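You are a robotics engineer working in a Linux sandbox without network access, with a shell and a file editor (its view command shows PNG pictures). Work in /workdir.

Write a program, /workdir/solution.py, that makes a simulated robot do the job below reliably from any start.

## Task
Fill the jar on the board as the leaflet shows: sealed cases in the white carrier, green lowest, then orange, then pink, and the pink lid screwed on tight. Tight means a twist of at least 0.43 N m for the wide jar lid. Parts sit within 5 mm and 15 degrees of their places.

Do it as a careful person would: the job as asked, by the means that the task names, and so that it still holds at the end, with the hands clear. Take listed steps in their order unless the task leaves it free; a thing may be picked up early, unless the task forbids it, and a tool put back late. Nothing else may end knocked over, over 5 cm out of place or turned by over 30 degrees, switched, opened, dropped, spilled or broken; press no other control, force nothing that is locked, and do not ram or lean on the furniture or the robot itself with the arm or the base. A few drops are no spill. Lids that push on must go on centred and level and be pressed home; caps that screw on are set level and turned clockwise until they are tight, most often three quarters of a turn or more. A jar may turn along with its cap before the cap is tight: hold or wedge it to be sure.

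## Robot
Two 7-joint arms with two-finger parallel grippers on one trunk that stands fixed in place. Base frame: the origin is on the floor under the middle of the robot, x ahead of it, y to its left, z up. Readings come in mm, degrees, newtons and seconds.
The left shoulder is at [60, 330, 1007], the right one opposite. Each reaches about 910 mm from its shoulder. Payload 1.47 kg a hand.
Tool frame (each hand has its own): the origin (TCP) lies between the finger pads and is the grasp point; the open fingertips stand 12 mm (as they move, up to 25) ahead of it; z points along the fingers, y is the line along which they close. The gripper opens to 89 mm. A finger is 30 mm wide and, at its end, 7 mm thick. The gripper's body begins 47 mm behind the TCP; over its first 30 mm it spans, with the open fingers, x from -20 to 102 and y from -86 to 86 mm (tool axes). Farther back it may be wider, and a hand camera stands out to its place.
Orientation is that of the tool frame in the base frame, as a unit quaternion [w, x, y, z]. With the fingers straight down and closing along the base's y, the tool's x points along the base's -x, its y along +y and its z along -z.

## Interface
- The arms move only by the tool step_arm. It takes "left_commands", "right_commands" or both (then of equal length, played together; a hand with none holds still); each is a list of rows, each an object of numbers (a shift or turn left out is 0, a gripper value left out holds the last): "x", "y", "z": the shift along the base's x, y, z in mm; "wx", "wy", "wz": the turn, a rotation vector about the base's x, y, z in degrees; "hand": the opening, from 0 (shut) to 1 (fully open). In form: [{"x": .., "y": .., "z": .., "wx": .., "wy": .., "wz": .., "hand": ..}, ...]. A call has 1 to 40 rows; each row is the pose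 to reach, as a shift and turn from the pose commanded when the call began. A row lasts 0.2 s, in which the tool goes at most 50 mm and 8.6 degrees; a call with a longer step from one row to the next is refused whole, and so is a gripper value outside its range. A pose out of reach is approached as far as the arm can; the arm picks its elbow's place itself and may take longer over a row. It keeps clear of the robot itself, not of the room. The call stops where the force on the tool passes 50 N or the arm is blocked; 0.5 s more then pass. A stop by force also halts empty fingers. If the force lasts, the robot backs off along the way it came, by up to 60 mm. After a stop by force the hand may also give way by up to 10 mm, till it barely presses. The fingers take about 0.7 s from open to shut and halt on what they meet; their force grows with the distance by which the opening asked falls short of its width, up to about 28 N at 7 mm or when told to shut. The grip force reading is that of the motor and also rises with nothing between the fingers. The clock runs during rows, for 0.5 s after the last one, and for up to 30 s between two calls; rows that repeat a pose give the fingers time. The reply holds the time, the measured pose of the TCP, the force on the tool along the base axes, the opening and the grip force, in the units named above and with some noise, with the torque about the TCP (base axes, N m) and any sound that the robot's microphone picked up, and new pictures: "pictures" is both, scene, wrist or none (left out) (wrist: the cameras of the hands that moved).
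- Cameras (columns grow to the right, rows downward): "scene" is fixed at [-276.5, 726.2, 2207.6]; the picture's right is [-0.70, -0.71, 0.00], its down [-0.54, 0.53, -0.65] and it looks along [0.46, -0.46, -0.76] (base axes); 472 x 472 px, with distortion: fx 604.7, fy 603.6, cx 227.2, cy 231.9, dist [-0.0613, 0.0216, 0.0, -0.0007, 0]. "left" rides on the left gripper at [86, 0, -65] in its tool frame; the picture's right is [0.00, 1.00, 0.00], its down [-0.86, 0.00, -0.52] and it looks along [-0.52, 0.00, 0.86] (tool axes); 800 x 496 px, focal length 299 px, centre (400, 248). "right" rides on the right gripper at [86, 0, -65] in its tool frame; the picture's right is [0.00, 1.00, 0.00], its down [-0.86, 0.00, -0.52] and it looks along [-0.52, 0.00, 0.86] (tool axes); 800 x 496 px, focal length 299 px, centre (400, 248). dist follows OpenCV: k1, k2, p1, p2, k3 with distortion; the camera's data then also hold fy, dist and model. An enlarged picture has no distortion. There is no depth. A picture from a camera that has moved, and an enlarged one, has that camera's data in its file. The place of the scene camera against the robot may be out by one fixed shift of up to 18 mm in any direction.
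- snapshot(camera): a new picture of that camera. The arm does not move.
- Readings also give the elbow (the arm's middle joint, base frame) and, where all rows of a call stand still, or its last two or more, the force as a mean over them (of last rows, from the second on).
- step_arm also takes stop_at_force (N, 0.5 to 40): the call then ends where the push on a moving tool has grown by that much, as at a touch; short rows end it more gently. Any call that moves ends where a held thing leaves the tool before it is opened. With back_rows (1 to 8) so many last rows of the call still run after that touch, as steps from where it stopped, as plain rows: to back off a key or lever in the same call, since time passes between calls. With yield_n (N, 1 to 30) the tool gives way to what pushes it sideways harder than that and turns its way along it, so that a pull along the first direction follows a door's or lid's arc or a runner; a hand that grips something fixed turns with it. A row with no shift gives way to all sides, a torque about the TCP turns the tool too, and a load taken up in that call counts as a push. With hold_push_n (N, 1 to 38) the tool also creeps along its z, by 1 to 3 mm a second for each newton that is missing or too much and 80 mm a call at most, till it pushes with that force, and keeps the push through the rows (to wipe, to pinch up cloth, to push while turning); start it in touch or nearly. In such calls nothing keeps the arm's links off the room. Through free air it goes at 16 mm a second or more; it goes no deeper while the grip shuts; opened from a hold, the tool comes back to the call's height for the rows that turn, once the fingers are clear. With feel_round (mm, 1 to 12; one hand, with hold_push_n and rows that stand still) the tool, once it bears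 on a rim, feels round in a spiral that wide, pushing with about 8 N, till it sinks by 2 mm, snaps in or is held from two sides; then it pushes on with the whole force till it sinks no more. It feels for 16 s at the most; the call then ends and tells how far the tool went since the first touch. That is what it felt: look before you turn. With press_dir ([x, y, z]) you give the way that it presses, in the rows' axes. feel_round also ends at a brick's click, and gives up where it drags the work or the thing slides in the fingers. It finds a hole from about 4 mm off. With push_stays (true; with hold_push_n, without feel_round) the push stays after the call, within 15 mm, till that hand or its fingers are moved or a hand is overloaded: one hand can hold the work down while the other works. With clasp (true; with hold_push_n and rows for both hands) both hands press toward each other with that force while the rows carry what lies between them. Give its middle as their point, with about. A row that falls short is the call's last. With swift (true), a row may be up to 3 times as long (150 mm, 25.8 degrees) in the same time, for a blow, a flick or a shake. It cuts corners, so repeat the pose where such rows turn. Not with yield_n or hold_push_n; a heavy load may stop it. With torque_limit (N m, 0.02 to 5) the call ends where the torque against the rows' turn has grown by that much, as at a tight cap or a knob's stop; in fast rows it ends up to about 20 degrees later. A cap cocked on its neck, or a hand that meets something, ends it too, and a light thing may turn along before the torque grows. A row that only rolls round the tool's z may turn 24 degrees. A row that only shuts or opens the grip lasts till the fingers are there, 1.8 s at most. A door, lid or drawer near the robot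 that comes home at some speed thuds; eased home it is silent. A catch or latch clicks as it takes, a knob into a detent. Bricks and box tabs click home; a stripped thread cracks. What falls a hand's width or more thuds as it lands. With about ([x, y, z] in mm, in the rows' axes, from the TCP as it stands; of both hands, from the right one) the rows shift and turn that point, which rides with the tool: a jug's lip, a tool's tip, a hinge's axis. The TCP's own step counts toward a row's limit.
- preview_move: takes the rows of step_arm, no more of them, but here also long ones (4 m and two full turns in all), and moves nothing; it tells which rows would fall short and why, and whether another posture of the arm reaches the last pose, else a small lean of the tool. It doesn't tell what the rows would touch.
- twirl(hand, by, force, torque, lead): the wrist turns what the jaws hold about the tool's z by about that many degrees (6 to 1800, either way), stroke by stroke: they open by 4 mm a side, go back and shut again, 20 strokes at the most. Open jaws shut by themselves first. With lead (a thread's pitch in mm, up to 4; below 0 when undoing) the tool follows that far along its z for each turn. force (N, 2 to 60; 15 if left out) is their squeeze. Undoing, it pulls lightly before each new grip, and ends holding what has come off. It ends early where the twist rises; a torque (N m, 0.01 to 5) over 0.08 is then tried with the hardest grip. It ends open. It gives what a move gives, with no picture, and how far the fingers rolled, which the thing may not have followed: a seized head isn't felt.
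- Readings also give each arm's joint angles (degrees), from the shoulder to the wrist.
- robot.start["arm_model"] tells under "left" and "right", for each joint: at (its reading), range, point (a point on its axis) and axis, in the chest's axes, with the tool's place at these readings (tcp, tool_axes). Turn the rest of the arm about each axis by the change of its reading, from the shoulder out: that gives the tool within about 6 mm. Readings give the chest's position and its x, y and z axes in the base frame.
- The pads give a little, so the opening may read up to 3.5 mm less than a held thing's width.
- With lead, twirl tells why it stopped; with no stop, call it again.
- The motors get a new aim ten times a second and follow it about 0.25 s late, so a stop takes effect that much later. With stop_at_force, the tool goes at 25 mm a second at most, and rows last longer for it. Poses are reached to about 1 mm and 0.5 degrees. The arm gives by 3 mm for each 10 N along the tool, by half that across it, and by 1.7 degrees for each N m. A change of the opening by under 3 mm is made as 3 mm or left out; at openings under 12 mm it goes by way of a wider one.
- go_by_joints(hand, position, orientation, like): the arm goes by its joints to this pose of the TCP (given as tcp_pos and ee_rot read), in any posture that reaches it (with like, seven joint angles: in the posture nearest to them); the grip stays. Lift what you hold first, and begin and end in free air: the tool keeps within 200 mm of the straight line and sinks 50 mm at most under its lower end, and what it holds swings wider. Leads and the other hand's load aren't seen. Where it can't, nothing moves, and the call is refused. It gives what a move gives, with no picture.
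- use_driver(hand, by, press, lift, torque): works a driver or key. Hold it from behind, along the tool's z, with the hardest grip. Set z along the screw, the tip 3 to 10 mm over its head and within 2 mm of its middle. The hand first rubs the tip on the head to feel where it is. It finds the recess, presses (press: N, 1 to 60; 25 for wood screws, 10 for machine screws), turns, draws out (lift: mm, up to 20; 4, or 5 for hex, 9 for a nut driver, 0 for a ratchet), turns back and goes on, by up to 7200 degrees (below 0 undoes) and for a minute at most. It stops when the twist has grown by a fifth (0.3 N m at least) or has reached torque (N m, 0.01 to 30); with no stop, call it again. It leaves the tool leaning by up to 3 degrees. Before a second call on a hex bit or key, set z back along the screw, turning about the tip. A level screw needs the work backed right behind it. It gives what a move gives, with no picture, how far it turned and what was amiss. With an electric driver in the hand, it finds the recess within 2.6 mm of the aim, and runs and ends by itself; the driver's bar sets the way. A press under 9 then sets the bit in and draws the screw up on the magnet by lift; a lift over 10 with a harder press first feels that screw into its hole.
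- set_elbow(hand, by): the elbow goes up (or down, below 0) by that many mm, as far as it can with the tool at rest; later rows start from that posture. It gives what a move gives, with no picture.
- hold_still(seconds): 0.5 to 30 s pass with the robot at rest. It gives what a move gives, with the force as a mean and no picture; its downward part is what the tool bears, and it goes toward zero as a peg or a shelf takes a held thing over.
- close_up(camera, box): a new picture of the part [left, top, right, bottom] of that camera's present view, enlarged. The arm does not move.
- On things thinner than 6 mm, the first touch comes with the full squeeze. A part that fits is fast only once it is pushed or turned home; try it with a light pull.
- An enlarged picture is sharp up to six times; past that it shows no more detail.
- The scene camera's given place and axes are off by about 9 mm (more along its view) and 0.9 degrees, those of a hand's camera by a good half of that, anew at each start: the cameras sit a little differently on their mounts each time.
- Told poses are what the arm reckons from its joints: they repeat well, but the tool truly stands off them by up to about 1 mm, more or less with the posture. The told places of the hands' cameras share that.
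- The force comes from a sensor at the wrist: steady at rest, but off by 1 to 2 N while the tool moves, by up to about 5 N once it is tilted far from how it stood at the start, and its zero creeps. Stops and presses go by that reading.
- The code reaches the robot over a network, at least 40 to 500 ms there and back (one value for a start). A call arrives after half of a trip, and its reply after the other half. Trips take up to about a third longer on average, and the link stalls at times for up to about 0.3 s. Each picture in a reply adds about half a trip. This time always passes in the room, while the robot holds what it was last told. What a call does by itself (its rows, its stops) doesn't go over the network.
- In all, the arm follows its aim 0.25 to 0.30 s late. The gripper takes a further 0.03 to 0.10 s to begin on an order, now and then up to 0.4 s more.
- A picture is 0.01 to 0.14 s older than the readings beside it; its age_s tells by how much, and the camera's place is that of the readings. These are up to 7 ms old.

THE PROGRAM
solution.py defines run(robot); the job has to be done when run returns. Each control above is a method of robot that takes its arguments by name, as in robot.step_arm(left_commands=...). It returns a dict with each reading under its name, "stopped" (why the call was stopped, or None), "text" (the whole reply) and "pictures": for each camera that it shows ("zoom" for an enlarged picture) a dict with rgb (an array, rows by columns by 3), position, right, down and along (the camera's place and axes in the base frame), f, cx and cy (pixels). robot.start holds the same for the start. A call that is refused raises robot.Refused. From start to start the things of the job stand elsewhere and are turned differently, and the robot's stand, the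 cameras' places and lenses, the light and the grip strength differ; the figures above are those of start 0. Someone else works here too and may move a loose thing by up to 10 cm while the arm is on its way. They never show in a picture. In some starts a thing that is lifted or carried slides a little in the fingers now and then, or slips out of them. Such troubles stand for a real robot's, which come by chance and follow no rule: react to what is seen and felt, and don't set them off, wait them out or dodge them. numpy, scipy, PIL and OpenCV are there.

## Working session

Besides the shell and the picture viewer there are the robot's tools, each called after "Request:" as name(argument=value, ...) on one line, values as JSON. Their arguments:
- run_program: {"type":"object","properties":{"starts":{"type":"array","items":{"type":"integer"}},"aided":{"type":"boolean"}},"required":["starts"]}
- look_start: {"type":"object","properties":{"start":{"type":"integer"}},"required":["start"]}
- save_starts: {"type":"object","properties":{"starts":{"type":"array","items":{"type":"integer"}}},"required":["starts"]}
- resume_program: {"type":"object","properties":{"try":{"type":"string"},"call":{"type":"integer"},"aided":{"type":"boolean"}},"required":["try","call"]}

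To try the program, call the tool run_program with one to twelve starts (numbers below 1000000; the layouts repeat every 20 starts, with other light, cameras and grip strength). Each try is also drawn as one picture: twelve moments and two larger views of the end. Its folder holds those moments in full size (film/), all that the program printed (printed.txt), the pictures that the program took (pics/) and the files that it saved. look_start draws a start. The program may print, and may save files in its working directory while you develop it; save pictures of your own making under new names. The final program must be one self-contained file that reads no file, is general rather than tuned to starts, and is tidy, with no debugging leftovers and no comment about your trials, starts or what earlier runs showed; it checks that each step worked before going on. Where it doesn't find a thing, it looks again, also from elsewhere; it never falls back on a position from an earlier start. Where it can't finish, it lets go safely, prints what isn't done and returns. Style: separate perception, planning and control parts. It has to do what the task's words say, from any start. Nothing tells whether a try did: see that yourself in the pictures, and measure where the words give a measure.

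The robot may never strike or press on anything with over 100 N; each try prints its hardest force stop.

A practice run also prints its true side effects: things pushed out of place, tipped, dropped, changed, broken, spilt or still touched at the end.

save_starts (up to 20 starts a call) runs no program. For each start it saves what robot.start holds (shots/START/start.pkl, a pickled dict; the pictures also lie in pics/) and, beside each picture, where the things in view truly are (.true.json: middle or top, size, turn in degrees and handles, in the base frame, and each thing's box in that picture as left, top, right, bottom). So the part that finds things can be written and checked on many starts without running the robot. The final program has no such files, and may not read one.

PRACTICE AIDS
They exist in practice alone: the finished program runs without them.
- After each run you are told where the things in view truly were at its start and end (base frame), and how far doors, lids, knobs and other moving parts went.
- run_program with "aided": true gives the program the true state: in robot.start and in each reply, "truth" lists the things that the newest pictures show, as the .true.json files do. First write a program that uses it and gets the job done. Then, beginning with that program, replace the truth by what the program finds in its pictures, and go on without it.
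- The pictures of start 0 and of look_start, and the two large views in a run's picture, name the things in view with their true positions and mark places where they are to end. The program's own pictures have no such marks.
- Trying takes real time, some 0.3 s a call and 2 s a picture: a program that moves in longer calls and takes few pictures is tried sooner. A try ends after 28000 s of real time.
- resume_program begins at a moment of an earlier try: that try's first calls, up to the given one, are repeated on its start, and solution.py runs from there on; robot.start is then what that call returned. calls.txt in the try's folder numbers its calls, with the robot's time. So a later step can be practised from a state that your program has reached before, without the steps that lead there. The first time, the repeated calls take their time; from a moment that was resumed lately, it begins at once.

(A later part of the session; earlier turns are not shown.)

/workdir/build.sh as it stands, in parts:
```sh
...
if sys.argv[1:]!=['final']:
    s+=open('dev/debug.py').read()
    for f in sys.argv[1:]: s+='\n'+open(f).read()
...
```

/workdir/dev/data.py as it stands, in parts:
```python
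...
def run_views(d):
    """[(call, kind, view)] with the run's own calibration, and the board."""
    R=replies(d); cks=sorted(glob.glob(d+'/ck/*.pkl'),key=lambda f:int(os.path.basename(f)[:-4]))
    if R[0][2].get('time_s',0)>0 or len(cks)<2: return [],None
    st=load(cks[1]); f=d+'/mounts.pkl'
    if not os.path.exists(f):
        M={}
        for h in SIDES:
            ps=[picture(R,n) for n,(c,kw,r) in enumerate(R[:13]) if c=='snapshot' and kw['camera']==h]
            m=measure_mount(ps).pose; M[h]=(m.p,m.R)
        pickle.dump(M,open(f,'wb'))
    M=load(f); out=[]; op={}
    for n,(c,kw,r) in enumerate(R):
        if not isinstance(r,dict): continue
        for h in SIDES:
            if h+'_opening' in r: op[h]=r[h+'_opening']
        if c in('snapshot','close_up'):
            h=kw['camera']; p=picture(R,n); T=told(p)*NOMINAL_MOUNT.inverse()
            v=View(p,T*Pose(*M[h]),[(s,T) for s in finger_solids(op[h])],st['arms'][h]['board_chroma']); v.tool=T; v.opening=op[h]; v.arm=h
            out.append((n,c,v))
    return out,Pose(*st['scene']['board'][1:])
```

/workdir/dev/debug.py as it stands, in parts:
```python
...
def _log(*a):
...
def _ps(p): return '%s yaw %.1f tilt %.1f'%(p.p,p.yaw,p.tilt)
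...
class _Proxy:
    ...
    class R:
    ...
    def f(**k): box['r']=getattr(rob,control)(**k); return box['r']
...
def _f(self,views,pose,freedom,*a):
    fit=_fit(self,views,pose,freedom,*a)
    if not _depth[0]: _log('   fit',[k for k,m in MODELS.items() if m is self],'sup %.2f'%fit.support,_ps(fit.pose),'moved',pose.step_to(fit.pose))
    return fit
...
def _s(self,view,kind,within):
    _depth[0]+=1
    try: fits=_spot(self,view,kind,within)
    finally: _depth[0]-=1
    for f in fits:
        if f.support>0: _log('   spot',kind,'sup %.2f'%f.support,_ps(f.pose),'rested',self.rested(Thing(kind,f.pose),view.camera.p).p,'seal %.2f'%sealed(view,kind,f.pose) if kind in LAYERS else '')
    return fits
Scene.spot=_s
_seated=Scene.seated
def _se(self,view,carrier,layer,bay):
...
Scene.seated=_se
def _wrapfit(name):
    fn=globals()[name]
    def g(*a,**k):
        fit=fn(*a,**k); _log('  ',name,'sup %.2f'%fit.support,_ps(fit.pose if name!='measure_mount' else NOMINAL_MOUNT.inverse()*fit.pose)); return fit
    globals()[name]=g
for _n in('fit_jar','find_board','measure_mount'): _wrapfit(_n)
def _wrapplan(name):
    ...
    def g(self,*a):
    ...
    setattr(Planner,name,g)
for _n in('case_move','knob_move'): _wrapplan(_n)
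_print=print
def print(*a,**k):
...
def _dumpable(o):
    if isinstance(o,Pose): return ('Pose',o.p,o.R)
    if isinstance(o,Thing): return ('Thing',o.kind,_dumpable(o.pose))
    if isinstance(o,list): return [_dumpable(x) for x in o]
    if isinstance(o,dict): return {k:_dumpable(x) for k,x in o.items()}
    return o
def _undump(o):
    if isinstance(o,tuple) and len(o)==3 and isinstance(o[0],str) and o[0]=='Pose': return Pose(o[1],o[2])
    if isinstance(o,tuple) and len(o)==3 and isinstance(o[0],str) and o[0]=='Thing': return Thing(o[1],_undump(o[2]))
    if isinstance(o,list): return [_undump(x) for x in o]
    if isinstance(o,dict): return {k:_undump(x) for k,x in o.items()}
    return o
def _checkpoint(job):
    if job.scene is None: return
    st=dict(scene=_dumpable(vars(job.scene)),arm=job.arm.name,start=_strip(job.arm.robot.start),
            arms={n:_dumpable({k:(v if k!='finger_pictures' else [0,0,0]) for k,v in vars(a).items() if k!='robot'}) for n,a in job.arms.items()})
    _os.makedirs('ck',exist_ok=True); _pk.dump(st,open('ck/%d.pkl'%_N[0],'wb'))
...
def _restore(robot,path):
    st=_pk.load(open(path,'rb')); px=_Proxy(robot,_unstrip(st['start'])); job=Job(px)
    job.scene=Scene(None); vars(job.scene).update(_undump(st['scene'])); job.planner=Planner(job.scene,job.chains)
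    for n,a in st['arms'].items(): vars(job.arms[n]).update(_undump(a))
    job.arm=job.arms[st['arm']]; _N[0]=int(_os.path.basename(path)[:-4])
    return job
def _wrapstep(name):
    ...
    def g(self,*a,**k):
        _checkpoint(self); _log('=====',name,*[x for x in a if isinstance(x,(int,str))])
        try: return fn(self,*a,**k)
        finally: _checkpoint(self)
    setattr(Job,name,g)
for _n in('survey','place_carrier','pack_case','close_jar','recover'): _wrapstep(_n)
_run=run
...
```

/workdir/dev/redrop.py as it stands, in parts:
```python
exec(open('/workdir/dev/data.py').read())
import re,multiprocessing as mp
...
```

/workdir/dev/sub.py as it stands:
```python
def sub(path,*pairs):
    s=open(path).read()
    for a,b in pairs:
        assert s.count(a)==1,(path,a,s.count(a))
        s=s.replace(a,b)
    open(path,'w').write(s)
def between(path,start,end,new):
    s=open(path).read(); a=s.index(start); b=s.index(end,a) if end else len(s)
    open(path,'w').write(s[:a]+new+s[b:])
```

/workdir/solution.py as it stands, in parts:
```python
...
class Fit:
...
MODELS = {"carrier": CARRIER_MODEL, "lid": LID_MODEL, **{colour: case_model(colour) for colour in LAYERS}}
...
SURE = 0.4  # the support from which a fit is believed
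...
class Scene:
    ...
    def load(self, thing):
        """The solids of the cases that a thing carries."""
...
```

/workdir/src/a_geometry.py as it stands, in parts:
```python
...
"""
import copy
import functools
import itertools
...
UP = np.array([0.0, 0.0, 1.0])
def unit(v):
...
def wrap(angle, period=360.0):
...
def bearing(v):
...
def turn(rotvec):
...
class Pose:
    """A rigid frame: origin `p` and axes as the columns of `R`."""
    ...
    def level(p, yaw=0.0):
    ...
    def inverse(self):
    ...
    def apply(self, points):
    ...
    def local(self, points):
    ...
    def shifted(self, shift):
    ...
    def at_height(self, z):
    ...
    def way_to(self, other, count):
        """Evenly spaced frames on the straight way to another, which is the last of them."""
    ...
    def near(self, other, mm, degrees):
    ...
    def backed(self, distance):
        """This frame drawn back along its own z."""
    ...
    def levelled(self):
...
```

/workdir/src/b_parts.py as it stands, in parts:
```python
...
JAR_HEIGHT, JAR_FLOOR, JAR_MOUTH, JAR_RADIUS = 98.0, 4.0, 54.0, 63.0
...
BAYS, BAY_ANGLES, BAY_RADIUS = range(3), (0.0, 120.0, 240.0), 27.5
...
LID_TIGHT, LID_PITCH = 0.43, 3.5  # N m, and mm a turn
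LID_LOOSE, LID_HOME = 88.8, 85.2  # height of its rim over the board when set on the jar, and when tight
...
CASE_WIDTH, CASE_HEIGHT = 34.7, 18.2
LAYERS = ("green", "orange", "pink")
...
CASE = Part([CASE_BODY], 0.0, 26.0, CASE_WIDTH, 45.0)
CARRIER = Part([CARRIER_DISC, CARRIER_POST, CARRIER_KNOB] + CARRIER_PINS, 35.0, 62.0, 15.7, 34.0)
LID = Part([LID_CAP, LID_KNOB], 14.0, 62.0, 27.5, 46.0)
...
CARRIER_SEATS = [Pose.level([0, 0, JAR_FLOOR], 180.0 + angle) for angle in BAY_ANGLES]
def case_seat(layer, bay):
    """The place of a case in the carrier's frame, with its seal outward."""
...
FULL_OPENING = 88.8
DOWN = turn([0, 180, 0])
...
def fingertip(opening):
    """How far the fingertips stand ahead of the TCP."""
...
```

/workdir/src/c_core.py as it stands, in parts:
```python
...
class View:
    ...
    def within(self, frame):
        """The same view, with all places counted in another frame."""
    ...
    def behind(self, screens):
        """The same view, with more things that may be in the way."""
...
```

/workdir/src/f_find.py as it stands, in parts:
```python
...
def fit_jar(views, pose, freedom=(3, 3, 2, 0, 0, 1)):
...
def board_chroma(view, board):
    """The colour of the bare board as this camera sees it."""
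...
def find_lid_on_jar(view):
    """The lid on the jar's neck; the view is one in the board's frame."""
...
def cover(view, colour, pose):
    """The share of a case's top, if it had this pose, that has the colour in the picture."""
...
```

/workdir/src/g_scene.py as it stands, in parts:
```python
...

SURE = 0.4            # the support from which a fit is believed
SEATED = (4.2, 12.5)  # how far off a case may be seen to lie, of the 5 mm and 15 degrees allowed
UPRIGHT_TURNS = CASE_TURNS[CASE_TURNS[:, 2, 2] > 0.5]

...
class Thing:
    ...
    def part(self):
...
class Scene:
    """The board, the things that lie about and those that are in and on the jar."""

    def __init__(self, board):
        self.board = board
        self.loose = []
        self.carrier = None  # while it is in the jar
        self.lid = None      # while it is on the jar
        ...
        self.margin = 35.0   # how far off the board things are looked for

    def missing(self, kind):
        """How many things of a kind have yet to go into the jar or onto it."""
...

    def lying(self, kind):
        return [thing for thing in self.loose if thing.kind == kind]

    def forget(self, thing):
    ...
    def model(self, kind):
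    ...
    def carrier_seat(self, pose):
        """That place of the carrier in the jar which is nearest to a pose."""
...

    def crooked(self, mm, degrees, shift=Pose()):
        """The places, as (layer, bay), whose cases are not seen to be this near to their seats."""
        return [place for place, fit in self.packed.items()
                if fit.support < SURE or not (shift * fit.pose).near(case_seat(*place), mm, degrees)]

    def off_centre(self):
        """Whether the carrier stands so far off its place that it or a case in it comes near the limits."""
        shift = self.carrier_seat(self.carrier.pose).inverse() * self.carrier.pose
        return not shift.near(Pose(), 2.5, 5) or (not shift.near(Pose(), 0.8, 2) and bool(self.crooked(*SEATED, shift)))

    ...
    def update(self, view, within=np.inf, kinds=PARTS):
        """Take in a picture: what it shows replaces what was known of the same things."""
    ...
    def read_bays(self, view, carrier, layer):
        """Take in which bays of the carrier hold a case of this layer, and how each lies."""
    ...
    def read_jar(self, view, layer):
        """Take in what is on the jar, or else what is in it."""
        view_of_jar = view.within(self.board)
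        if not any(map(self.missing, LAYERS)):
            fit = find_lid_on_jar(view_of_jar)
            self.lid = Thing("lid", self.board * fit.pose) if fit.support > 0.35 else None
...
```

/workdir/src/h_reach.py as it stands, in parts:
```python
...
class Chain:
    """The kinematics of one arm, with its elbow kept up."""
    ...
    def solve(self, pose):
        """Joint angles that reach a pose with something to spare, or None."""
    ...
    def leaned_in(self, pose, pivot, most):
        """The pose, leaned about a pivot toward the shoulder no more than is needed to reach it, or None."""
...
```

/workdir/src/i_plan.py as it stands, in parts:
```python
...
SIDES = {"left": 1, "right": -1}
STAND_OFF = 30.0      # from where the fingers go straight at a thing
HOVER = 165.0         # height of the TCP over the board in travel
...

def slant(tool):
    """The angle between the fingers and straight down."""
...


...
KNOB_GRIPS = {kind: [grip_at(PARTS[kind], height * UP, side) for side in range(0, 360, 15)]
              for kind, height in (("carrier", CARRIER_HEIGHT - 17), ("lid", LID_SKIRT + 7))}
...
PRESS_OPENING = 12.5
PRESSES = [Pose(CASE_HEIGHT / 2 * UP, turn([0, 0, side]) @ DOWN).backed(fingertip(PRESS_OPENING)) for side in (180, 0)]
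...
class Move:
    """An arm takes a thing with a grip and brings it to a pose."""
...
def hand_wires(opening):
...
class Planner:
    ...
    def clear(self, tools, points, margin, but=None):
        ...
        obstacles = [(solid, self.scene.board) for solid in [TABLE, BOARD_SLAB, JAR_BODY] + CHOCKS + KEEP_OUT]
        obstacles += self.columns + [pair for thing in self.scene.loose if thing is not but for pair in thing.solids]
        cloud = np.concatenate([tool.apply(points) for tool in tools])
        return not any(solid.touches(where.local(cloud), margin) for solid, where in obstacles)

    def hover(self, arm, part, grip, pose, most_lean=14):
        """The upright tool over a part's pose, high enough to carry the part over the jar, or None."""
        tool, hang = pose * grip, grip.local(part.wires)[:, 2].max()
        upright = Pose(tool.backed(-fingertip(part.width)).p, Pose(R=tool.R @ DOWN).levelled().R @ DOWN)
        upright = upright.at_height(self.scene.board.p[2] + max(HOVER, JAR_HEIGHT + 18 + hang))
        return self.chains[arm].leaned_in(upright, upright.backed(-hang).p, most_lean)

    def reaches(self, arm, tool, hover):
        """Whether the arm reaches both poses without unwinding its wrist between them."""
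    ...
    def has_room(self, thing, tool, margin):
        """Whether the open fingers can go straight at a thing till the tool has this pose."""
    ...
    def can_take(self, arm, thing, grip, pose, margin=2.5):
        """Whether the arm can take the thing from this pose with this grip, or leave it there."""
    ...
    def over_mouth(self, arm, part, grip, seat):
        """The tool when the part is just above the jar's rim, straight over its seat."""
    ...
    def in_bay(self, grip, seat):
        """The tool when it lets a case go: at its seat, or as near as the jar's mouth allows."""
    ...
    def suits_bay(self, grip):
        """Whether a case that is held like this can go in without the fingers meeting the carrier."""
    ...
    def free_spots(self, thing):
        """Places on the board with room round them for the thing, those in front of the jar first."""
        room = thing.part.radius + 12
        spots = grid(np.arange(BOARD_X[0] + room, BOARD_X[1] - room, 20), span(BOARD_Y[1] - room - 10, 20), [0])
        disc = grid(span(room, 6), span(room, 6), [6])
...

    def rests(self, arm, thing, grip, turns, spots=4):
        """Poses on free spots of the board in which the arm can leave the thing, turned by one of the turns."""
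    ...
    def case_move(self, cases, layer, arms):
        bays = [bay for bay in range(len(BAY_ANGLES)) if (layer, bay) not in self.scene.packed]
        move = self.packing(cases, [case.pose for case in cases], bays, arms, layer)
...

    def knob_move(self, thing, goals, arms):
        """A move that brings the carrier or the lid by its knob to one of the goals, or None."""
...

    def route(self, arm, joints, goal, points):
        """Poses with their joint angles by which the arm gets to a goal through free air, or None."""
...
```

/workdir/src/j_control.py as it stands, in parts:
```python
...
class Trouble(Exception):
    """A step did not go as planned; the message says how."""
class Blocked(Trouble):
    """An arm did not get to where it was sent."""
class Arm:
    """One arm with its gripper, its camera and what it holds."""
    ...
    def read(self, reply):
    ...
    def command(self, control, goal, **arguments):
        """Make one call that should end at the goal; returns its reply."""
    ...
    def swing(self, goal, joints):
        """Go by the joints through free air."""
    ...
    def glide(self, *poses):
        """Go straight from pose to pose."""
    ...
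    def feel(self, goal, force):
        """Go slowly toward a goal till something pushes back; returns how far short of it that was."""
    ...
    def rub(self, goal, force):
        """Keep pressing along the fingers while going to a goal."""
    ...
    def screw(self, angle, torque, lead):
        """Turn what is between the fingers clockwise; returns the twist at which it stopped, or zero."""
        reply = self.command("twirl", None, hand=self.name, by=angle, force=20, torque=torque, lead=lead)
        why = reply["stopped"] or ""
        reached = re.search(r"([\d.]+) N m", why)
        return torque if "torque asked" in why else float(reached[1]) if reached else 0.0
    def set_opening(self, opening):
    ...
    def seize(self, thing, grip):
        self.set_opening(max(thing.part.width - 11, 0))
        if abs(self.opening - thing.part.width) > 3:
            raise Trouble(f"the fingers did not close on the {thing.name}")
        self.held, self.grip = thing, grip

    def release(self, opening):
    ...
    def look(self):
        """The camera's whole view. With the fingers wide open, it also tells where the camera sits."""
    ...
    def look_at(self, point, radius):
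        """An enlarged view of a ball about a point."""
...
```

```bash
cd /workdir; python3 - <<'E'
exec(open('dev/sub.py').read())
sub('src/i_plan.py',
("""        obstacles += self.columns + [pair for thing in self.scene.loose if thing is not but for pair in thing.solids]
""","""        things = [thing for thing in self.scene.loose + [self.scene.lid] if thing and thing is not but]
        obstacles += self.columns + [pair for thing in things for pair in thing.solids]
"""),
("""    def hover(self, arm, part, grip, pose, most_lean=14):
        \"\"\"The upright tool over a part's pose, high enough to carry the part over the jar, or None.\"\"\"
        tool, hang = pose * grip, grip.local(part.wires)[:, 2].max()
        upright = Pose(tool.backed(-fingertip(part.width)).p, Pose(R=tool.R @ DOWN).levelled().R @ DOWN)
        upright = upright.at_height(self.scene.board.p[2] + max(HOVER, JAR_HEIGHT + 18 + hang))
        return self.chains[arm].leaned_in(upright, upright.backed(-hang).p, most_lean)
""","""    def raised(self, arm, tool, hang=0.0, most_lean=14):
        \"\"\"The tool so high that what hangs this far below it passes over the jar, or None.\"\"\"
        tool = tool.at_height(self.scene.board.p[2] + max(HOVER, JAR_HEIGHT + 18 + hang))
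        return self.chains[arm].leaned_in(tool, tool.backed(-hang).p, most_lean)

    def hover(self, arm, part, grip, pose, most_lean=14):
        \"\"\"The upright tool over a part's pose, high enough to carry the part over the jar, or None.\"\"\"
        tool = pose * grip
        upright = Pose(tool.backed(-fingertip(part.width)).p, Pose(R=tool.R @ DOWN).levelled().R @ DOWN)
        return self.raised(arm, upright, overhang(part, grip), most_lean)
"""),
('''def slant(tool):''','''def overhang(part, grip):
    """How far a held part reaches beyond the TCP."""
    return grip.local(part.wires)[:, 2].max()


def slant(tool):'''),
("        room = thing.part.radius + 12\n","        room = thing.part.footprint + 12\n"),
("bays = [bay for bay in range(len(BAY_ANGLES)) if (layer, bay) not in self.scene.packed]","bays = [bay for bay in BAYS if (layer, bay) not in self.scene.packed]"))
between('src/i_plan.py','    def knob_move(','    def route(','''    def knob_grips(self, thing, arms):
        """Arms, grips on a thing's knob and leans allowed over the jar, the best first."""
        for most_lean, arm in itertools.product((0, 6), arms):
            homeward = unit((self.chains[arm].shoulder - thing.pose.p) * [1, 1, 0])
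            for grip in sorted(KNOB_GRIPS[thing.kind], key=lambda grip: -(thing.pose * grip).R[:, 0] @ homeward):
                yield arm, grip, most_lean

    def knob_move(self, thing, goals, arms):
        """A move that brings the loose carrier or lid to one of the goals at the jar, or None."""
        for arm, grip, most_lean in self.knob_grips(thing, arms):
            if self.can_take(arm, thing, grip, thing.pose, 4.0):
                for goal in sorted(goals, key=lambda goal: abs(wrap(goal.yaw - thing.pose.yaw))):
                    if self.reaches(arm, goal * grip, self.hover(arm, thing.part, grip, goal, most_lean)):
                        return Move(arm, thing, grip, goal)
        return None

    def holds(self, thing, arms):
        """Moves that take the carrier or the lid where it is at the jar, and leave it there."""
        for arm, grip, most_lean in self.knob_grips(thing, arms):
            if self.reaches(arm, thing.pose * grip, self.hover(arm, thing.part, grip, thing.pose, most_lean)):
                yield Move(arm, thing, grip, thing.pose)

    def unpacking(self, places, arms):
        """A move that stands the carrier on the board so that the cases in these places can be set right, or None."""
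        for move in itertools.islice(self.holds(self.scene.carrier, arms), 12):
            for rest in self.rests(move.arm, move.thing, move.grip, [np.eye(3)]):
                if all(self.pressing(move.thing, rest, place, arms) for place in places):
                    return replace(move, goal=rest)
        return None

    def pressing(self, carrier, pose, place, arms):
        """An arm, and the tool's poses over a crooked case, on it and when it has been set right; or None."""
        seat, lying = case_seat(*place), self.scene.packed[place].pose
        error = wrap(lying.yaw - seat.yaw)
        for arm, press in itertools.product(arms, PRESSES):
            start = pose * Pose.level(lying.at_height(seat.p[2]).p, seat.yaw + error / 2) * press
            end = pose * Pose.level(seat.p, seat.yaw - error / 2) * press
            hover = self.raised(arm, start, most_lean=0)
            if (self.reaches(arm, start, hover) and self.reaches(arm, end, hover)
                    and self.clear([start, end] + start.way_to(hover, 4), hand_wires(13), 3.0, but=carrier)):
                return arm, hover, start, end
        return None

''')
E
cat > src/k_job.py <<'E'
# =====================================================================================
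# The job
# =====================================================================================

# Places for the left hand, mirrored for the right: to look for the board, and to wait.
FIRST_LOOKOUTS = [(330, 170, 1100), (450, 170, 1130), (400, 280, 1080)]
PARKING = (280, 390, 1280)
# Places over the board to look from: arm, x and y in the board's frame, turn of the hand against the arm.
LOOKOUTS = [("left", (-50, 130), 25), ("right", (-50, -130), 25), ("right", (-90, -250), 90),
            ("left", (-90, 250), 90), ("left", (-20, 60), 160), ("right", (-60, -60), 160)]


class Job:
    def __init__(self, robot):
        start = robot.start
        chest = Pose(start["chest position"], np.transpose(start["chest axes"]))
        self.chains = {name: Chain(start["arm_model"][name], chest) for name in SIDES}
        self.arms = {name: Arm(robot, name) for name in SIDES}
        self.arm = self.arms["right"]  # the one at work; the other is parked
        self.scene = Scene()
        self.planner = Planner(self.scene, self.chains)
        self.layer = 0  # the one that is being packed
        self.surveyed = self.tight = self.troubled = False

    # ---- Getting about ---------------------------------------------------------------

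    def travel(self, arm, goal):
        points = hand_wires(round(arm.opening))
        if arm.held:
            points = np.r_[points, arm.grip.local(arm.held.part.wires)]
        route = goal and self.planner.route(arm.name, arm.joints, goal, points)
        if not route:
            raise Trouble(f"the {arm.name} arm has no free way")
        for pose, joints in route:
            arm.swing(pose, joints)

    def downward(self, arm, place, swivel, pitch=0.0):
        """The tool pointing down at a place, swivelled outward from the line of its arm."""
        yaw = bearing(place - self.chains[arm.name].shoulder) + SIDES[arm.name] * swivel
        return Pose(place, turn([0, 0, yaw]) @ DOWN @ turn([0, pitch, 0]))

    def park(self, arm):
        goal = self.downward(arm, np.multiply(PARKING, [1, SIDES[arm.name], 1]), 60)
        if not arm.aim.near(goal, 10, 10):
            self.travel(arm, goal)

    def send(self, name, goal, opening):
        """Put an arm to work at or near a pose in free air, with the other one parked."""
        for arm in self.arms.values():
            if arm.name != name:
                self.park(arm)
        self.arm = self.arms[name]
        if goal is None or not self.arm.aim.near(goal, 30, 25):
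            self.travel(self.arm, goal)
        self.arm.set_opening(opening)

    def hover_for(self, move):
        """Send the arm of a move over its thing; returns that pose."""
        if move is None:
            raise Trouble("no way was found to reach the jar")
        hover = self.planner.hover(move.arm, move.thing.part, move.grip, move.thing.pose)
        self.send(move.arm, hover, move.thing.part.opening)
        return hover

    def arm_order(self):
        return sorted(SIDES, key=lambda name: name != self.arm.name)

    def rise(self):
        """Go straight up to the height of travel."""
        arm = self.arm
        clear = arm.aim.backed(STAND_OFF)
        top = self.planner.raised(arm.name, clear, overhang(arm.held.part, arm.grip) if arm.held else 0.0)
        top = top or clear.at_height(self.scene.board.p[2] + HOVER)
        if arm.aim.p[2] < top.p[2] - 5:
            arm.glide(*[clear] * (clear.p[2] < top.p[2]), top)

    # ---- Looking ---------------------------------------------------------------------

    def find_board(self):
        for place in FIRST_LOOKOUTS:
            for arm in sorted(self.arms.values(), key=lambda arm: abs(arm.pose.p[1])):
                goal = self.downward(arm, np.multiply(place, [1, SIDES[arm.name], 1]), 30)
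                arm.swing(goal, self.chains[arm.name].solve(goal))
                arm.set_opening(FULL_OPENING)
            fit = find_board([arm.look() for arm in self.arms.values()])
            if fit.support > 0.25:
                return fit.pose
        raise Trouble("the board with the jar was not found")

    def look_out(self, name, place, swivel):
        goal = self.downward(self.arms[name], self.scene.board.apply([*place, 250]), swivel, 12)
        self.send(name, self.chains[name].leaned_in(goal, goal.p, 24), FULL_OPENING)
        view = self.arm.look()
        view.board_chroma = self.arm.board_chroma = board_chroma(view, self.scene.board)
        return view

    def survey(self):
        """Find the board, then the jar closely from two sides, and all that lies about."""
        self.scene.board = self.find_board()
        wide, close = [], []
        for lookout in LOOKOUTS[:2]:
            wide.append(self.look_out(*lookout))
            close.append(self.arm.look_at(self.scene.board.apply(45 * UP), 95))
        fit = fit_jar(close, fit_jar(wide, self.scene.board, (5, 5, 5, 0, 0, 1)).pose)
        if fit.support < 0.25:
            raise Trouble("the jar was not seen clearly")
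        self.scene.board = fit.pose
        for view in wide:
            self.scene.update(view)
        self.surveyed = True

    def search(self, kind):
        """The loose things of a kind; where none is known, they are looked for from place after place."""
        for lookout in LOOKOUTS:
            if not self.scene.lying(kind):
                self.scene.update(self.look_out(*lookout))
                self.scene.margin = 150.0
        if not self.scene.lying(kind):
            raise Trouble(f"no {Thing(kind, None).name} was found")
        return sorted(self.scene.lying(kind), key=lambda thing: np.linalg.norm(thing.pose.p - self.arm.pose.p))

    def gauge_grip(self, view):
        """See how the thing sits in the fingers."""
        arm = self.arm
        fit = self.scene.model(arm.held.kind).fit([view.within(arm.pose)], arm.grip.inverse(), (3, 0.7, 3, 2, 6, 2),
                                                  (4, 2.5, 1.8, 1.2, 0.8))
        if fit.support < SURE:
            raise Trouble(f"the {arm.held.name} is not seen where it should be in the fingers")
        arm.grip, arm.held.pose = fit.pose.inverse(), arm.pose * fit.pose

    def gauge_jar(self, view):
        fit = fit_jar([view], self.scene.board, (3, 3, 1, 0, 0, 1))
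        if fit.support < 0.25:
            raise Trouble("the jar is not seen where it was")
        self.scene.board = fit.pose

    def gauge_carrier(self, view, carrier):
        fit = self.scene.model("carrier").fit([view], carrier.pose, (2.5, 2.5, 0.7, 0, 0, 4), (4, 2.5, 1.8, 1.2, 0.8))
        if fit.support < 0.35:
            self.scene.forget(carrier)
            raise Trouble("the carrier is not seen where it was")
        carrier.pose = fit.pose

    def gauge_lid(self):
        """See how the lid sits on the jar; returns its pose in the board's frame."""
        board = self.scene.board
        fit = find_lid_on_jar(self.arm.look_at(board.apply(JAR_HEIGHT * UP), 80).within(board))
        if fit.support < 0.3:
            raise Trouble("the lid is not seen on the jar")
        self.scene.lid = Thing("lid", board * fit.pose)
        return fit.pose

    def inspect(self, carrier):
        """See, from over it, how the carrier stands and how its topmost cases lie."""
        view = self.arm.look_at(carrier.middle, 66)
        self.gauge_carrier(view, carrier)
        self.scene.read_bays(view, carrier, self.layer)

    def look_into_jar(self):
        scene = self.scene
        self.hover_for(next(self.planner.holds(Thing("carrier", scene.board * CARRIER_SEATS[0]), self.arm_order()), None))
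        view = self.arm.look_at(scene.board.apply(60 * UP), 85)
        scene.read_jar(view, self.layer)
        if scene.carrier and not scene.lid:
            self.gauge_jar(view.behind(scene.carrier.solids))

    # ---- Taking and leaving ----------------------------------------------------------

    def approach(self, kind, plan):
        """Hover over a thing of this kind that was just seen to be there; returns the move planned for it."""
        things, confirmed = self.search(kind), False
        for _ in range(4):
            move = plan(things)
            if move is None:
                for thing in things:
                    self.scene.forget(thing)
                raise Trouble(f"no way was found to take the {things[0].name}")
            hover = self.hover_for(move)
            if confirmed:
                return move, hover
            self.scene.forget(move.thing)
            self.scene.update(self.arm.look(), within=260)
            confirmed = any(np.linalg.norm(seen.pose.p - move.thing.pose.p) < 30 for seen in self.scene.lying(kind))
            if confirmed and kind in LAYERS:
                self.scene.update(self.arm.look_at(self.search(kind)[0].middle, 42), kinds=[kind])
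            things = self.search(kind)[:1]
        raise Trouble(f"the {things[0].name} is not seen in the same place twice")

    def close_in(self, move):
        """Go from just before a thing till it is between the fingers."""
        tool = move.thing.pose * move.grip
        self.arm.glide(tool.backed(STAND_OFF - 12))
        if self.arm.feel(tool, 6) > 2.5:
            raise Blocked(f"the fingers met something on their way to the {move.thing.name}")

    def take(self, kind, plan):
        """Pick up a loose thing of this kind; returns the move planned for it."""
        move, hover = self.approach(kind, plan)
        arm, thing, way = self.arm, move.thing, [hover]
        try:
            for _ in range(3):
                arm.glide(*way, (thing.pose * move.grip).backed(STAND_OFF))
                view = arm.look_at(thing.middle, thing.part.radius + 8)
                fit = self.scene.model(kind).fit([view], thing.pose, (3, 3, 3, 6, 6, 5))
                if fit.support < SURE:
                    raise Trouble(f"the {thing.name} is no longer where it was seen")
                believed, thing.pose, way = thing.pose, fit.pose.levelled() if fit.pose.tilt < 3.5 else fit.pose, []
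                if not self.planner.has_room(thing, thing.pose * move.grip, 0.5):
                    raise Trouble(f"the {thing.name} lies otherwise than it seemed")
                if thing.pose.near(believed, 3.5, 6):
                    break
            self.close_in(move)
            arm.seize(thing, move.grip)
        except Blocked:
            self.planner.failed.append((arm.name, thing.pose * move.grip))
            raise
        finally:
            self.scene.forget(thing)
        arm.glide(arm.aim.backed(STAND_OFF), hover)
        return move

    def bring(self, goal):
        """Carry the held thing till it hovers over a pose."""
        hover = self.planner.hover(self.arm.name, self.arm.held.part, self.arm.grip, goal)
        self.travel(self.arm, hover)
        return hover

    def bring_to_jar(self, goal):
        """Carry the held carrier or lid to just over the jar's mouth; returns the goal as seen from there."""
        arm, seat = self.arm, self.scene.board.inverse() * goal
        self.bring(goal)
        view = arm.look_at(self.scene.board.apply(90 * UP), 100)
        self.gauge_grip(view)
        self.gauge_jar(view.behind(arm.held.solids))
        arm.glide(self.planner.over_mouth(arm.name, arm.held.part, arm.grip, self.scene.board * seat))
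        return self.scene.board * seat

    def lay_down(self, rest):
        """Leave the held thing on the board, where it will rest in this pose."""
        arm = self.arm
        hover, tool = self.bring(rest), rest * arm.grip
        arm.glide(tool.backed(STAND_OFF), tool.shifted(10 * UP))
        arm.feel(tool.shifted(-1.5 * UP), 4)
        self.scene.loose.insert(0, arm.release(arm.held.part.opening))
        arm.glide(arm.aim.backed(STAND_OFF), hover)

    def get_clear(self):
        """End with an empty hand, clear of everything."""
        arm = self.arm
        if not arm.held and arm.opening < CASE_WIDTH + 2:
            arm.set_opening(min(arm.opening + 5, CASE_WIDTH + 4.5))
        self.rise()
        if arm.held:
            rest = next(self.planner.rests(arm.name, arm.held, arm.grip, [np.eye(3)], 12), None)
            if rest is None:
                raise Trouble(f"there is no room to put the {arm.held.name} down")
            self.lay_down(rest)

    # ---- The carrier -----------------------------------------------------------------

    def place_carrier(self):
        seats = [self.scene.board * seat for seat in CARRIER_SEATS]
        move = self.take("carrier", lambda things: self.planner.knob_move(things[0], seats, self.arm_order()))
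        self.stand_carrier(self.bring_to_jar(move.goal))

    def stand_carrier(self, seat):
        """Lower the held carrier onto the jar's floor and leave it there."""
        arm = self.arm
        if arm.feel((seat * arm.grip).shifted(-1.5 * UP), 4) > 6:
            raise Trouble("the carrier did not go down into the jar")
        self.scene.carrier = arm.release(CARRIER.opening)
        self.rise()
        self.inspect(self.scene.carrier)

    def seize_carrier(self, move):
        """Take hold of the carrier in the jar."""
        self.hover_for(move)
        self.gauge_carrier(self.arm.look_at(move.thing.middle, 66), move.thing)
        self.arm.glide((move.thing.pose * move.grip).backed(STAND_OFF))
        self.close_in(move)
        self.arm.seize(move.thing, move.grip)
        self.scene.carrier = None

    def centre_carrier(self):
        self.seize_carrier(next(self.planner.holds(self.scene.carrier, self.arm_order()), None))
        arm, seat = self.arm, self.scene.carrier_seat(self.arm.held.pose)
        arm.glide(arm.aim.shifted(4 * UP), (seat * arm.grip).shifted(4 * UP))
        self.stand_carrier(seat)
        self.look_into_jar()

    def lift_carrier(self):
        move = self.planner.unpacking(self.scene.crooked(*SEATED), self.arm_order())
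        self.seize_carrier(move)
        self.rise()
        self.lay_down(move.goal)

    # ---- The cases -------------------------------------------------------------------

    def pack_case(self):
        colour, scene, planner = LAYERS[self.layer], self.scene, self.planner
        move = self.take(colour, lambda cases: planner.case_move(cases, self.layer, self.arm_order()))
        if move.bay is None:
            self.lay_down(move.goal)
            return
        arm, hover = self.arm, self.bring(move.goal)
        view = arm.look_at(scene.carrier.pose.apply(55 * UP), 66)
        self.gauge_grip(view)
        if not planner.suits_bay(arm.grip):
            raise Trouble(f"the {colour} case has shifted in the fingers")
        self.gauge_carrier(view.behind(arm.held.solids), scene.carrier)
        seat = scene.seat(self.layer, move.bay)
        mouth = planner.over_mouth(arm.name, CASE, arm.grip, seat)
        arm.glide(mouth)
        if arm.feel(planner.in_bay(arm.grip, seat), 4) > 5:
            raise Trouble(f"the {colour} case did not go down its bay")
        arm.release(CASE_WIDTH + 4.5)
        arm.glide(mouth, hover)
        self.inspect(scene.carrier)
        if (self.layer, move.bay) not in scene.packed:
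            raise Trouble(f"the {colour} case is not seen in its bay")

    def set_right(self):
        """Turn and slide a crooked case onto its seat with the fingertips; the carrier stands on the board."""
        carrier, scene = self.search("carrier")[0], self.scene
        self.hover_for(next(self.planner.holds(carrier, self.arm_order()), None))
        self.inspect(carrier)
        for place in scene.crooked(*SET_RIGHT):
            plan = self.planner.pressing(carrier, carrier.pose, place, self.arm_order())
            if plan and place[0] == self.layer:
                name, hover, start, end = plan
                self.send(name, hover, PRESS_OPENING)
                self.arm.glide(hover, start.backed(8))
                if self.arm.feel(start.backed(-3), 3) > 6:
                    raise Trouble("the fingers met something on their way to a crooked case")
                self.arm.rub(end.at_height(self.arm.aim.p[2]), 5)
                self.arm.glide(end.backed(STAND_OFF), hover)
                self.arm.set_opening(CASE.opening)
                self.inspect(carrier)

    # ---- The lid ---------------------------------------------------------------------

    def close_jar(self):
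        scene = self.scene
        if scene.lid:
            move = next(self.planner.holds(scene.lid, self.arm_order()), None)
            self.hover_for(move)
            self.arm.glide((scene.lid.pose * move.grip).backed(STAND_OFF))
            self.close_in(move)
        else:
            seats = [scene.board * Pose.level(LID_LOOSE * UP, yaw) for yaw in range(0, 360, 30)]
            move = self.take("lid", lambda things: self.planner.knob_move(things[0], seats, self.arm_order()))
            seat = self.bring_to_jar(move.goal)
            if abs(self.arm.feel((seat * self.arm.grip).shifted(-8 * UP), 5) - 8) > 4:
                raise Trouble("the lid did not go onto the jar's neck")
            scene.lid = self.arm.release(LID.opening)
        self.screw_lid()

    def screw_lid(self):
        """Screw on the lid whose knob is between the fingers, or take it off again if it sits askew."""
        arm, lid, twist = self.arm, self.gauge_lid(), 0.0
        if lid.near(Pose(LID_LOOSE * UP), 6, 2.5):
            twist = arm.screw(540, 1.3 * LID_TIGHT, LID_PITCH)
            arm.set_opening(LID.opening)
            lid = self.gauge_lid()
            if lid.near(Pose(LID_HOME * UP), 3.5, 1.5):
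                self.tight = twist > 1.05 * LID_TIGHT
                self.rise()
                return
        arm.screw(-400, 5.0, -LID_PITCH)
        lid, self.scene.lid = self.scene.lid.pose.at_height(arm.pose.p[2]), None
        arm.seize(Thing("lid", lid), KNOB_GRIPS["lid"][0])
        raise Trouble("the lid sat askew on the jar")

    # ---- The whole -------------------------------------------------------------------

    def pursue(self, step, done, tries):
        """Repeat a step till it has done its work; after trouble, first get clear and look into the jar."""
        for tries_left in range(tries, -1, -1):
            try:
                if self.troubled and self.surveyed:
                    self.get_clear()
                    self.look_into_jar()
                self.troubled = False
                if done() or not tries_left:
                    break
                step()
            except Trouble as trouble:
                print(f"Trouble: {trouble}.")
                self.troubled = True
        return bool(done()) and not self.troubled

    def straighten(self):
        """Where a case has come to lie crooked: take the carrier out, set the case right, put the carrier back."""
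        scene = self.scene
        for _ in range(2):
            if scene.carrier and scene.crooked(*SEATED) and self.pursue(self.lift_carrier, lambda: not scene.carrier, 3):
                self.pursue(self.set_right, lambda: not scene.crooked(*SET_RIGHT), 4)
                self.pursue(self.place_carrier, lambda: scene.carrier, 6)

    def work(self):
        scene = self.scene
        if not (self.pursue(self.survey, lambda: self.surveyed, 3)
                and self.pursue(self.place_carrier, lambda: scene.carrier, 6)):
            return
        for self.layer, colour in enumerate(LAYERS):
            if not (scene.carrier and self.pursue(self.pack_case, lambda: not scene.missing(colour), 16)):
                return
            self.straighten()
        self.pursue(self.close_jar, lambda: self.tight, 6)

    def left_undone(self):
        scene = self.scene
        left = ["the carrier is not in the jar"] * scene.missing("carrier")
        left += [f"{scene.missing(colour)} {colour} case(s) not packed" for colour in LAYERS if scene.missing(colour)]
        left += [f"a {LAYERS[layer]} case is not seen to sit in its place" for layer, _ in scene.crooked(5, 15)]
        return left + ["the lid is not screwed on tight"] * (not self.tight)


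def run(robot):
    job = Job(robot)
    job.work()
E
```

```text
(no output)
```

```bash
cd /workdir; python3 - <<'E'
exec(open('dev/sub.py').read())
sub('src/a_geometry.py',("import copy\n","import collections\nimport copy\n"))
sub('src/g_scene.py',
("""    def __init__(self, board):
        self.board = board
""","""    def __init__(self):
        self.board = None
"""),
("""SEATED = (4.2, 12.5)  # how far off a case may be seen to lie, of the 5 mm and 15 degrees allowed
""","""# How far off its place, in mm and degrees, a part may be: by the task, as measured, and once set right.
ALLOWED, SEATED, SET_RIGHT = (5.0, 15.0), (4.2, 12.5), (3.0, 9.0)
"""),
("SURE = 0.4            # the","SURE = 0.4  # the"),
("""    def crooked(self, mm, degrees, shift=Pose()):""","""    def crooked(self, limits, shift=Pose()):"""),
("near(case_seat(*place), mm, degrees)]","near(case_seat(*place), *limits)]"),
("bool(self.crooked(*SEATED, shift))","bool(self.crooked(SEATED, shift))"))
sub('src/j_control.py',
("""        if abs(self.opening - thing.part.width) > 3:
""","""        if abs(self.opening - thing.part.width) > 3:
            self.set_opening(thing.part.opening)
"""),
("""        \"\"\"Turn what is between the fingers clockwise; returns the twist at which it stopped, or zero.\"\"\"
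        reply = self.command("twirl", None, hand=self.name, by=angle, force=20, torque=torque, lead=lead)
""","""        \"\"\"Turn what is between the fingers clockwise; returns the twist at which it stopped, or zero.\"\"\"
        reply = self.command("twirl", None, hand=self.name, by=angle, force=20, torque=torque,
                             lead=float(np.copysign(lead, angle)))
"""))
sub('src/k_job.py',
("""("left", (-20, 60), 160), ("right", (-60, -60), 160)]
""","""("left", (-20, 60), 160), ("right", (-60, -60), 160)]
# How often each step may be taken while one layer is packed.
TRIES = {"survey": 3, "recover": 20, "place_carrier": 8, "pack_case": 18, "lift_carrier": 3, "set_right": 6,
         "centre_carrier": 2, "close_jar": 6}
"""),
("""        if arm.aim.p[2] < top.p[2] - 5:
            arm.glide(*[clear] * (clear.p[2] < top.p[2]), top)
""","""        if clear.p[2] < top.p[2]:
            arm.glide(clear, top)
        elif arm.aim.p[2] < top.p[2] - 5:
            arm.glide(clear)
"""),
("""        if not arm.held and arm.opening < CASE_WIDTH + 2:
            arm.set_opening(min(arm.opening + 5, CASE_WIDTH + 4.5))
""",""),
("""        self.rise()
        self.inspect(self.scene.carrier)
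""","""        self.rise()
        self.look_into_jar()
"""),
("""        self.stand_carrier(seat)
        self.look_into_jar()
""","""        self.stand_carrier(seat)
"""),
("self.planner.unpacking(self.scene.crooked(*SEATED), self.arm_order())","self.planner.unpacking(self.crooked(SEATED), self.arm_order())"),
("""    def pack_case(self):
        colour, scene, planner = LAYERS[self.layer], self.scene, self.planner
""","""    def crooked(self, limits):
        return [place for place in self.scene.crooked(limits) if place[0] == self.layer]

    def pack_case(self):
        \"\"\"Put one case into a bay, or else lay it so that it can go in next.\"\"\"
        scene, planner = self.scene, self.planner
        self.layer, colour = next((layer, colour) for layer, colour in enumerate(LAYERS) if scene.missing(colour))
"""),
("""            raise Trouble(f"the {colour} case is not seen in its bay")
""","""            raise Trouble(f"the {colour} case is not seen in its bay")
        if scene.full():
            self.look_into_jar()
"""))
between('src/k_job.py','    def set_right(',None,'''    def set_right(self):
        """Turn and slide crooked cases onto their seats with the fingertips; the carrier stands on the board."""
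        carrier = self.search("carrier")[0]
        self.hover_for(next(self.planner.holds(carrier, self.arm_order()), None))
        self.inspect(carrier)
        for place in ((self.layer, bay) for bay in BAYS):
            plan = place in self.crooked(SET_RIGHT) and self.planner.pressing(carrier, carrier.pose, place,
                                                                              self.arm_order())
            if plan:
                self.press(*plan)
                self.inspect(carrier)

    def press(self, name, hover, start, end):
        self.send(name, hover, PRESS_OPENING)
        arm = self.arm
        arm.glide(hover, start.backed(8))
        if arm.feel(start.backed(-3), 3) > 6:
            raise Trouble("the fingers met something on their way to a crooked case")
        arm.rub(end.at_height(arm.aim.p[2]), 5)
        arm.glide(end.backed(STAND_OFF), hover)
        arm.set_opening(CASE.opening)

    # ---- The lid ---------------------------------------------------------------------

    def place_lid(self):
        """Set the lid on the jar's neck; returns the grip, in which the open fingers stay."""
        seats = [self.scene.board * Pose.level(LID_LOOSE * UP, yaw) for yaw in range(0, 360, 30)]
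        move = self.take("lid", lambda things: self.planner.knob_move(things[0], seats, self.arm_order()))
        seat = self.bring_to_jar(move.goal)
        if abs(self.arm.feel((seat * self.arm.grip).shifted(-8 * UP), 5) - 8) > 4:
            raise Trouble("the lid did not go onto the jar's neck")
        self.scene.lid = self.arm.release(LID.opening)
        return self.arm.grip

    def reach_for_lid(self):
        """Bring the open fingers to the knob of the lid on the jar; returns the grip."""
        move = next(self.planner.holds(self.scene.lid, self.arm_order()), None)
        self.hover_for(move)
        self.arm.glide((move.thing.pose * move.grip).backed(STAND_OFF))
        self.close_in(move)
        return move.grip

    def close_jar(self):
        """Screw the lid on; if it sits askew or does not run down its thread, take it off again."""
        grip = self.reach_for_lid() if self.scene.lid else self.place_lid()
        arm, before = self.arm, self.gauge_lid()
        if before.near(Pose(LID_LOOSE * UP), 6.5, 3):
            twist = arm.screw(540, 1.3 * LID_TIGHT, LID_PITCH)
            arm.set_opening(LID.opening)
            after = self.gauge_lid()
            if after.tilt < 1.5 and after.p[2] < max(before.p[2] - 1.5, LID_HOME + 1.5):
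                self.tight = twist > 1.05 * LID_TIGHT
                self.rise()
                return
        arm.screw(-400, 1.0, LID_PITCH)
        if arm.opening < LID.width + 3:
            arm.seize(self.scene.lid, grip)
            self.scene.lid = None
        raise Trouble("the lid did not sit right on the jar")

    # ---- The whole -------------------------------------------------------------------

    def recover(self):
        self.get_clear()
        self.look_into_jar()

    def agenda(self):
        """The steps that the state of the work calls for. Only the last of them can't be done without."""
        scene = self.scene
        if not self.surveyed:
            return [self.survey]
        if self.troubled:
            return [self.recover]
        if scene.lid:
            return [] if self.tight else [self.close_jar]
        if not scene.carrier:
            return [self.set_right, self.place_carrier] if self.crooked(SET_RIGHT) else [self.place_carrier]
        steps = [self.lift_carrier] if not scene.missing(LAYERS[self.layer]) and self.crooked(SEATED) else []
        if not scene.full():
            return steps + [self.pack_case]
        return steps + ([self.centre_carrier, self.close_jar] if scene.off_centre() else [self.close_jar])

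    def attempt(self, step):
        try:
            step()
            self.troubled = False
        except (Trouble, ValueError, cv2.error) as trouble:  # the latter two where a picture gives too little to go on
            print(f"Trouble: {trouble}.")
            self.troubled = True

    def work(self):
        tried = collections.Counter()
        while steps := [step for step in self.agenda() if tried[step.__name__, self.layer] < TRIES[step.__name__]]:
            tried[steps[0].__name__, self.layer] += 1
            self.attempt(steps[0])

    def leave(self):
        if self.surveyed:
            self.get_clear()
            self.park(self.arm)

    def left_undone(self):
        scene = self.scene
        left = [] if scene.carrier else ["the carrier is not in the jar"]
        left += [f"{scene.missing(colour)} {colour} case(s) not packed" for colour in LAYERS if scene.missing(colour)]
        left += [f"a {LAYERS[layer]} case is not seen to sit in its place" for layer, _ in scene.crooked(ALLOWED)]
        return left if self.tight else left + ["the lid is not screwed on tight"]


def run(robot):
    job = Job(robot)
    job.work()
    job.attempt(job.leave)
    left = job.left_undone()
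    print(f"Not done: {'; '.join(left)}." if left else "Done: the jar is filled and its lid is tight.")
''')
sub('src/g_scene.py',
("""    def lying(self, kind):""","""    def full(self):
        return not any(map(self.missing, LAYERS))

    def lying(self, kind):"""),
("        if not any(map(self.missing, LAYERS)):\n            fit","        if self.full():\n            fit"))

# dev layer
sub('dev/debug.py',
("[k for k,m in MODELS.items() if m is self]","[k for k,m in MODELS.items() if m.bodies is self.bodies]"))
between('dev/debug.py','_seated=Scene.seated','def _wrapfit','''_rb=Scene.read_bays
def _rbw(self,view,carrier,layer):
    _depth[0]+=1
    try: _rb(self,view,carrier,layer)
    finally: _depth[0]-=1
    vv=view.behind(carrier.solids).within(carrier.pose)
    _log('   BAYS',layer,'cover',' '.join('%.2f'%cover(vv,LAYERS[layer],case_seat(layer,b)) for b in BAYS),'|',' | '.join('%d: %.1f° %.1f %.1f z%.1f t%.1f s%.2f'%(b,(d:=case_seat(l,b).inverse()*f.pose).yaw,*d.p,d.tilt,f.support) for (l,b),f in self.packed.items() if l==layer))
Scene.read_bays=_rbw
_gj=Job.look_into_jar
def _gjw(self):
    _gj(self); s=self.scene
    if s.carrier and not s.lid: _log('   CARRIER',_ps(s.carrier_seat(s.carrier.pose).inverse()*s.carrier.pose),'off' if s.off_centre() else '')
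Job.look_into_jar=_gjw
''')
sub('dev/debug.py',
("""        fit=fn(*a,**k); _log(""","""        _depth[0]+=1
        try: fit=fn(*a,**k)
        finally: _depth[0]-=1
        _log("""),
("for _n in('fit_jar','find_board','measure_mount')","for _n in('fit_jar','find_board','measure_mount','find_lid_on_jar','find_carrier_in_jar')"),
("for _n in('case_move','knob_move')","for _n in('case_move','knob_move','unpacking')"),
("    if isinstance(o,Thing): return","    if isinstance(o,Fit): return ('Fit',o.support,_dumpable(o.pose))\n    if isinstance(o,Thing): return"),
("    if isinstance(o,list): return [_undump","    if isinstance(o,tuple) and len(o)==3 and isinstance(o[0],str) and o[0]=='Fit': return Fit(_undump(o[2]),o[1])\n    if isinstance(o,list): return [_undump"),
("    if job.scene is None: return\n","    if job.scene.board is None: return\n"),
("arm=job.arm.name,","arm=job.arm.name,flags={k:getattr(job,k) for k in('layer','surveyed','tight','troubled')},"),
("job.scene=Scene(None); vars(job.scene).update(_undump(st['scene'])); job.planner=Planner(job.scene,job.chains)","vars(job.scene).update(_undump(st['scene'])); vars(job).update(st['flags'])"),
("""        try: return fn(self,*a,**k)
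        finally: _checkpoint(self)
    setattr(Job,name,g)
for _n in('survey','place_carrier','pack_case','close_jar','recover'): _wrapstep(_n)""","""        try: return fn(self,*a,**k)
        except (ValueError,cv2.error): _log(_tb.format_exc()); raise
    g.__name__=name; setattr(Job,name,g)
for _n in list(TRIES)+['leave']: _wrapstep(_n)"""))
sub('dev/data.py',("st=load(cks[1])","st=load(cks[1])"))
E
./build.sh; python3 -m pyflakes solution.py 2>&1 | head; cat dev/fake.py | head -80
```

```text
1990 lines
python3.13: No module named pyflakes
"""Kinematics-only stand-in for the robot, with perception replaced by the truth."""
_main=__name__; __name__='x'
exec(open('/workdir/dev/plantest.py').read())
rng=np.random.default_rng(0)
class Fake:
    class Refused(Exception): pass
    def __init__(s,n):
        s.world,s.ch=layout(n); s.start=load(f'/workdir/shots/{n}/start.pkl'); s.t=0; s.n=0; s.pics=0
        s.things=list(s.world.loose); s.P=Planner(s.world,s.ch)
        s.pose={h:qpose(s.start[h+'_tcp_pos'],s.start[h+'_ee_rot']) for h in SIDES}
        s.q={h:np.array(s.start[h+'_joint angles']) for h in SIDES}; s.open={h:88.8 for h in SIDES}; s.held={}; s.hook=None
    def reply(s,stopped=None):
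        r={'stopped':stopped,'text':'','time_s':s.t}; s.n+=1
        for h,(t,g) in s.held.items(): t.pose=s.pose[h]*g
        if s.hook: s.hook(s)
        for h in SIDES:
            x,y,z,w=Rotation.from_matrix(s.pose[h].R).as_quat()
            r.update({h+'_tcp_pos':s.pose[h].p,h+'_ee_rot':[w,x,y,z],h+'_joint angles':s.q[h],h+'_opening':s.open[h],h+'_ft_force':[0,0,0],h+'_ft_torque':[0,0,0]})
        return r
    def go_by_joints(s,hand,position,orientation,like):
        s.t+=1+np.abs(s.q[hand]-like).max()/100; s.pose[hand]=qpose(position,orientation); s.q[hand]=np.array(like); return s.reply()
    def step_arm(s,left_commands=None,right_commands=None,stop_at_force=None,**kw):
        h='left' if left_commands else 'right'; rows=left_commands or right_commands; assert len(rows)<=40,len(rows)
        p0=s.pose[h]; ch=s.ch[h]; s.t+=0.5+0.2*len(rows)
        for row in rows:
            p=p0.stepped(np.array([row.get(k,0.) for k in Arm.ROW_KEYS])); assert p.near(s.pose[h],50,8.6)
            keep=ch.SPARE,ch.stretch; ch.SPARE=np.zeros(7); ch.stretch+=9; q=ch.solve(p); ch.SPARE,ch.stretch=keep
            if q is None or abs(q[6]-s.q[h][6])>60: print('   UNREACHABLE ROW',h,p.p,q,s.q[h])
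            else: s.q[h]=q
            s.pose[h]=p
            if 'hand' in row:
                o=row['hand']*88.8; s.t+=.5
                if o<s.open[h] and h not in s.held:
                    for t in s.things:
                        tip=t.pose.local(p.backed(-24).p)
                        if o<t.part.width<=s.open[h]+1 and np.linalg.norm(tip-{'carrier':72,'lid':25}.get(t.kind,0)*UP)<12:
                            s.held[h]=(t,p.inverse()*t.pose); o=t.part.width; s.world.forget(t); break
                elif h in s.held and o>s.open[h]:
                    t,g=s.held.pop(h); t.pose=p*g; l=s.world.board.local(t.pose.p)
                    if np.linalg.norm(l[:2])<60 and t.kind in LAYERS: t.pose=t.pose.at_height(768+18.2*(LAYERS.index(t.kind)+.5))
                    elif np.linalg.norm(l[:2])>60: t.pose=t.pose.shifted(1.5*UP); s.world.loose.append(t)
                s.open[h]=o
        return s.reply()
    def twirl(s,hand,**kw):
        s.held.pop(hand,None); s.open[hand]=36; r=s.reply(); r['text']='the twist reached 0.6 N m'; return r
    def pic(s,camera):
        s.pics+=1; c=s.pose[camera]*NOMINAL_MOUNT
        return dict(rgb=np.zeros((496,800,3),np.uint8),position=c.p,right=c.R[:,0],down=c.R[:,1],along=c.R[:,2],f=299,cx=400,cy=248)
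    def snapshot(s,camera): return {'pictures':{camera:s.pic(camera)}}
    def close_up(s,camera,box):
        assert box[0]>=-1e-6 and box[1]>=-1e-6 and box[2]<=800.001 and box[3]<=496.001; return {'pictures':{'zoom':s.pic(camera)}}
F=[None]
def noisy(p,k=1): return p.stepped(rng.normal(size=6)*.3*k)
def measure_mount(p): return Fit(NOMINAL_MOUNT,1)
def find_board(v): return Fit(F[0].world.board,1)
def fit_jar(v,p,f=None): return Fit(F[0].world.board,1)
def board_chroma(v,b): return (0,0)
def _spot(self,view,kind,within):
    return [Fit(noisy(t.pose,2),.8) for t in F[0].world.loose if t.kind==kind and np.linalg.norm((t.pose.p-view.camera.p)[:2])<within and not hidden(view,t.middle[None])[0]]
Scene.spot=_spot
def _fit(self,views,pose,freedom,reaches=None):
    kind=[k for k,m in MODELS.items() if m is self][0]; f=F[0]
    frame=Pose()
    if np.linalg.norm(pose.p)<200: frame=[f.pose[h] for h in f.held][0] if f.held else Pose()
    c=[frame.inverse()*t.pose for t in f.things if t.kind==kind]; c=min(c,key=lambda p:np.linalg.norm(p.p-pose.p))
    return Fit(noisy(c),.8) if np.linalg.norm(c.p-pose.p)<8 else Fit(pose,.1)
Model.fit=_fit
if _main=='__main__':
    for n in map(int,sys.argv[1:]):
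        F[0]=f=Fake(n); t0=time.time(); run(f)
        print(n,'calls',f.n,'pics',f.pics,'t %.0f'%f.t,'left',[t.kind for t in f.world.loose],'cpu %.0f'%(time.time()-t0),flush=True)
```

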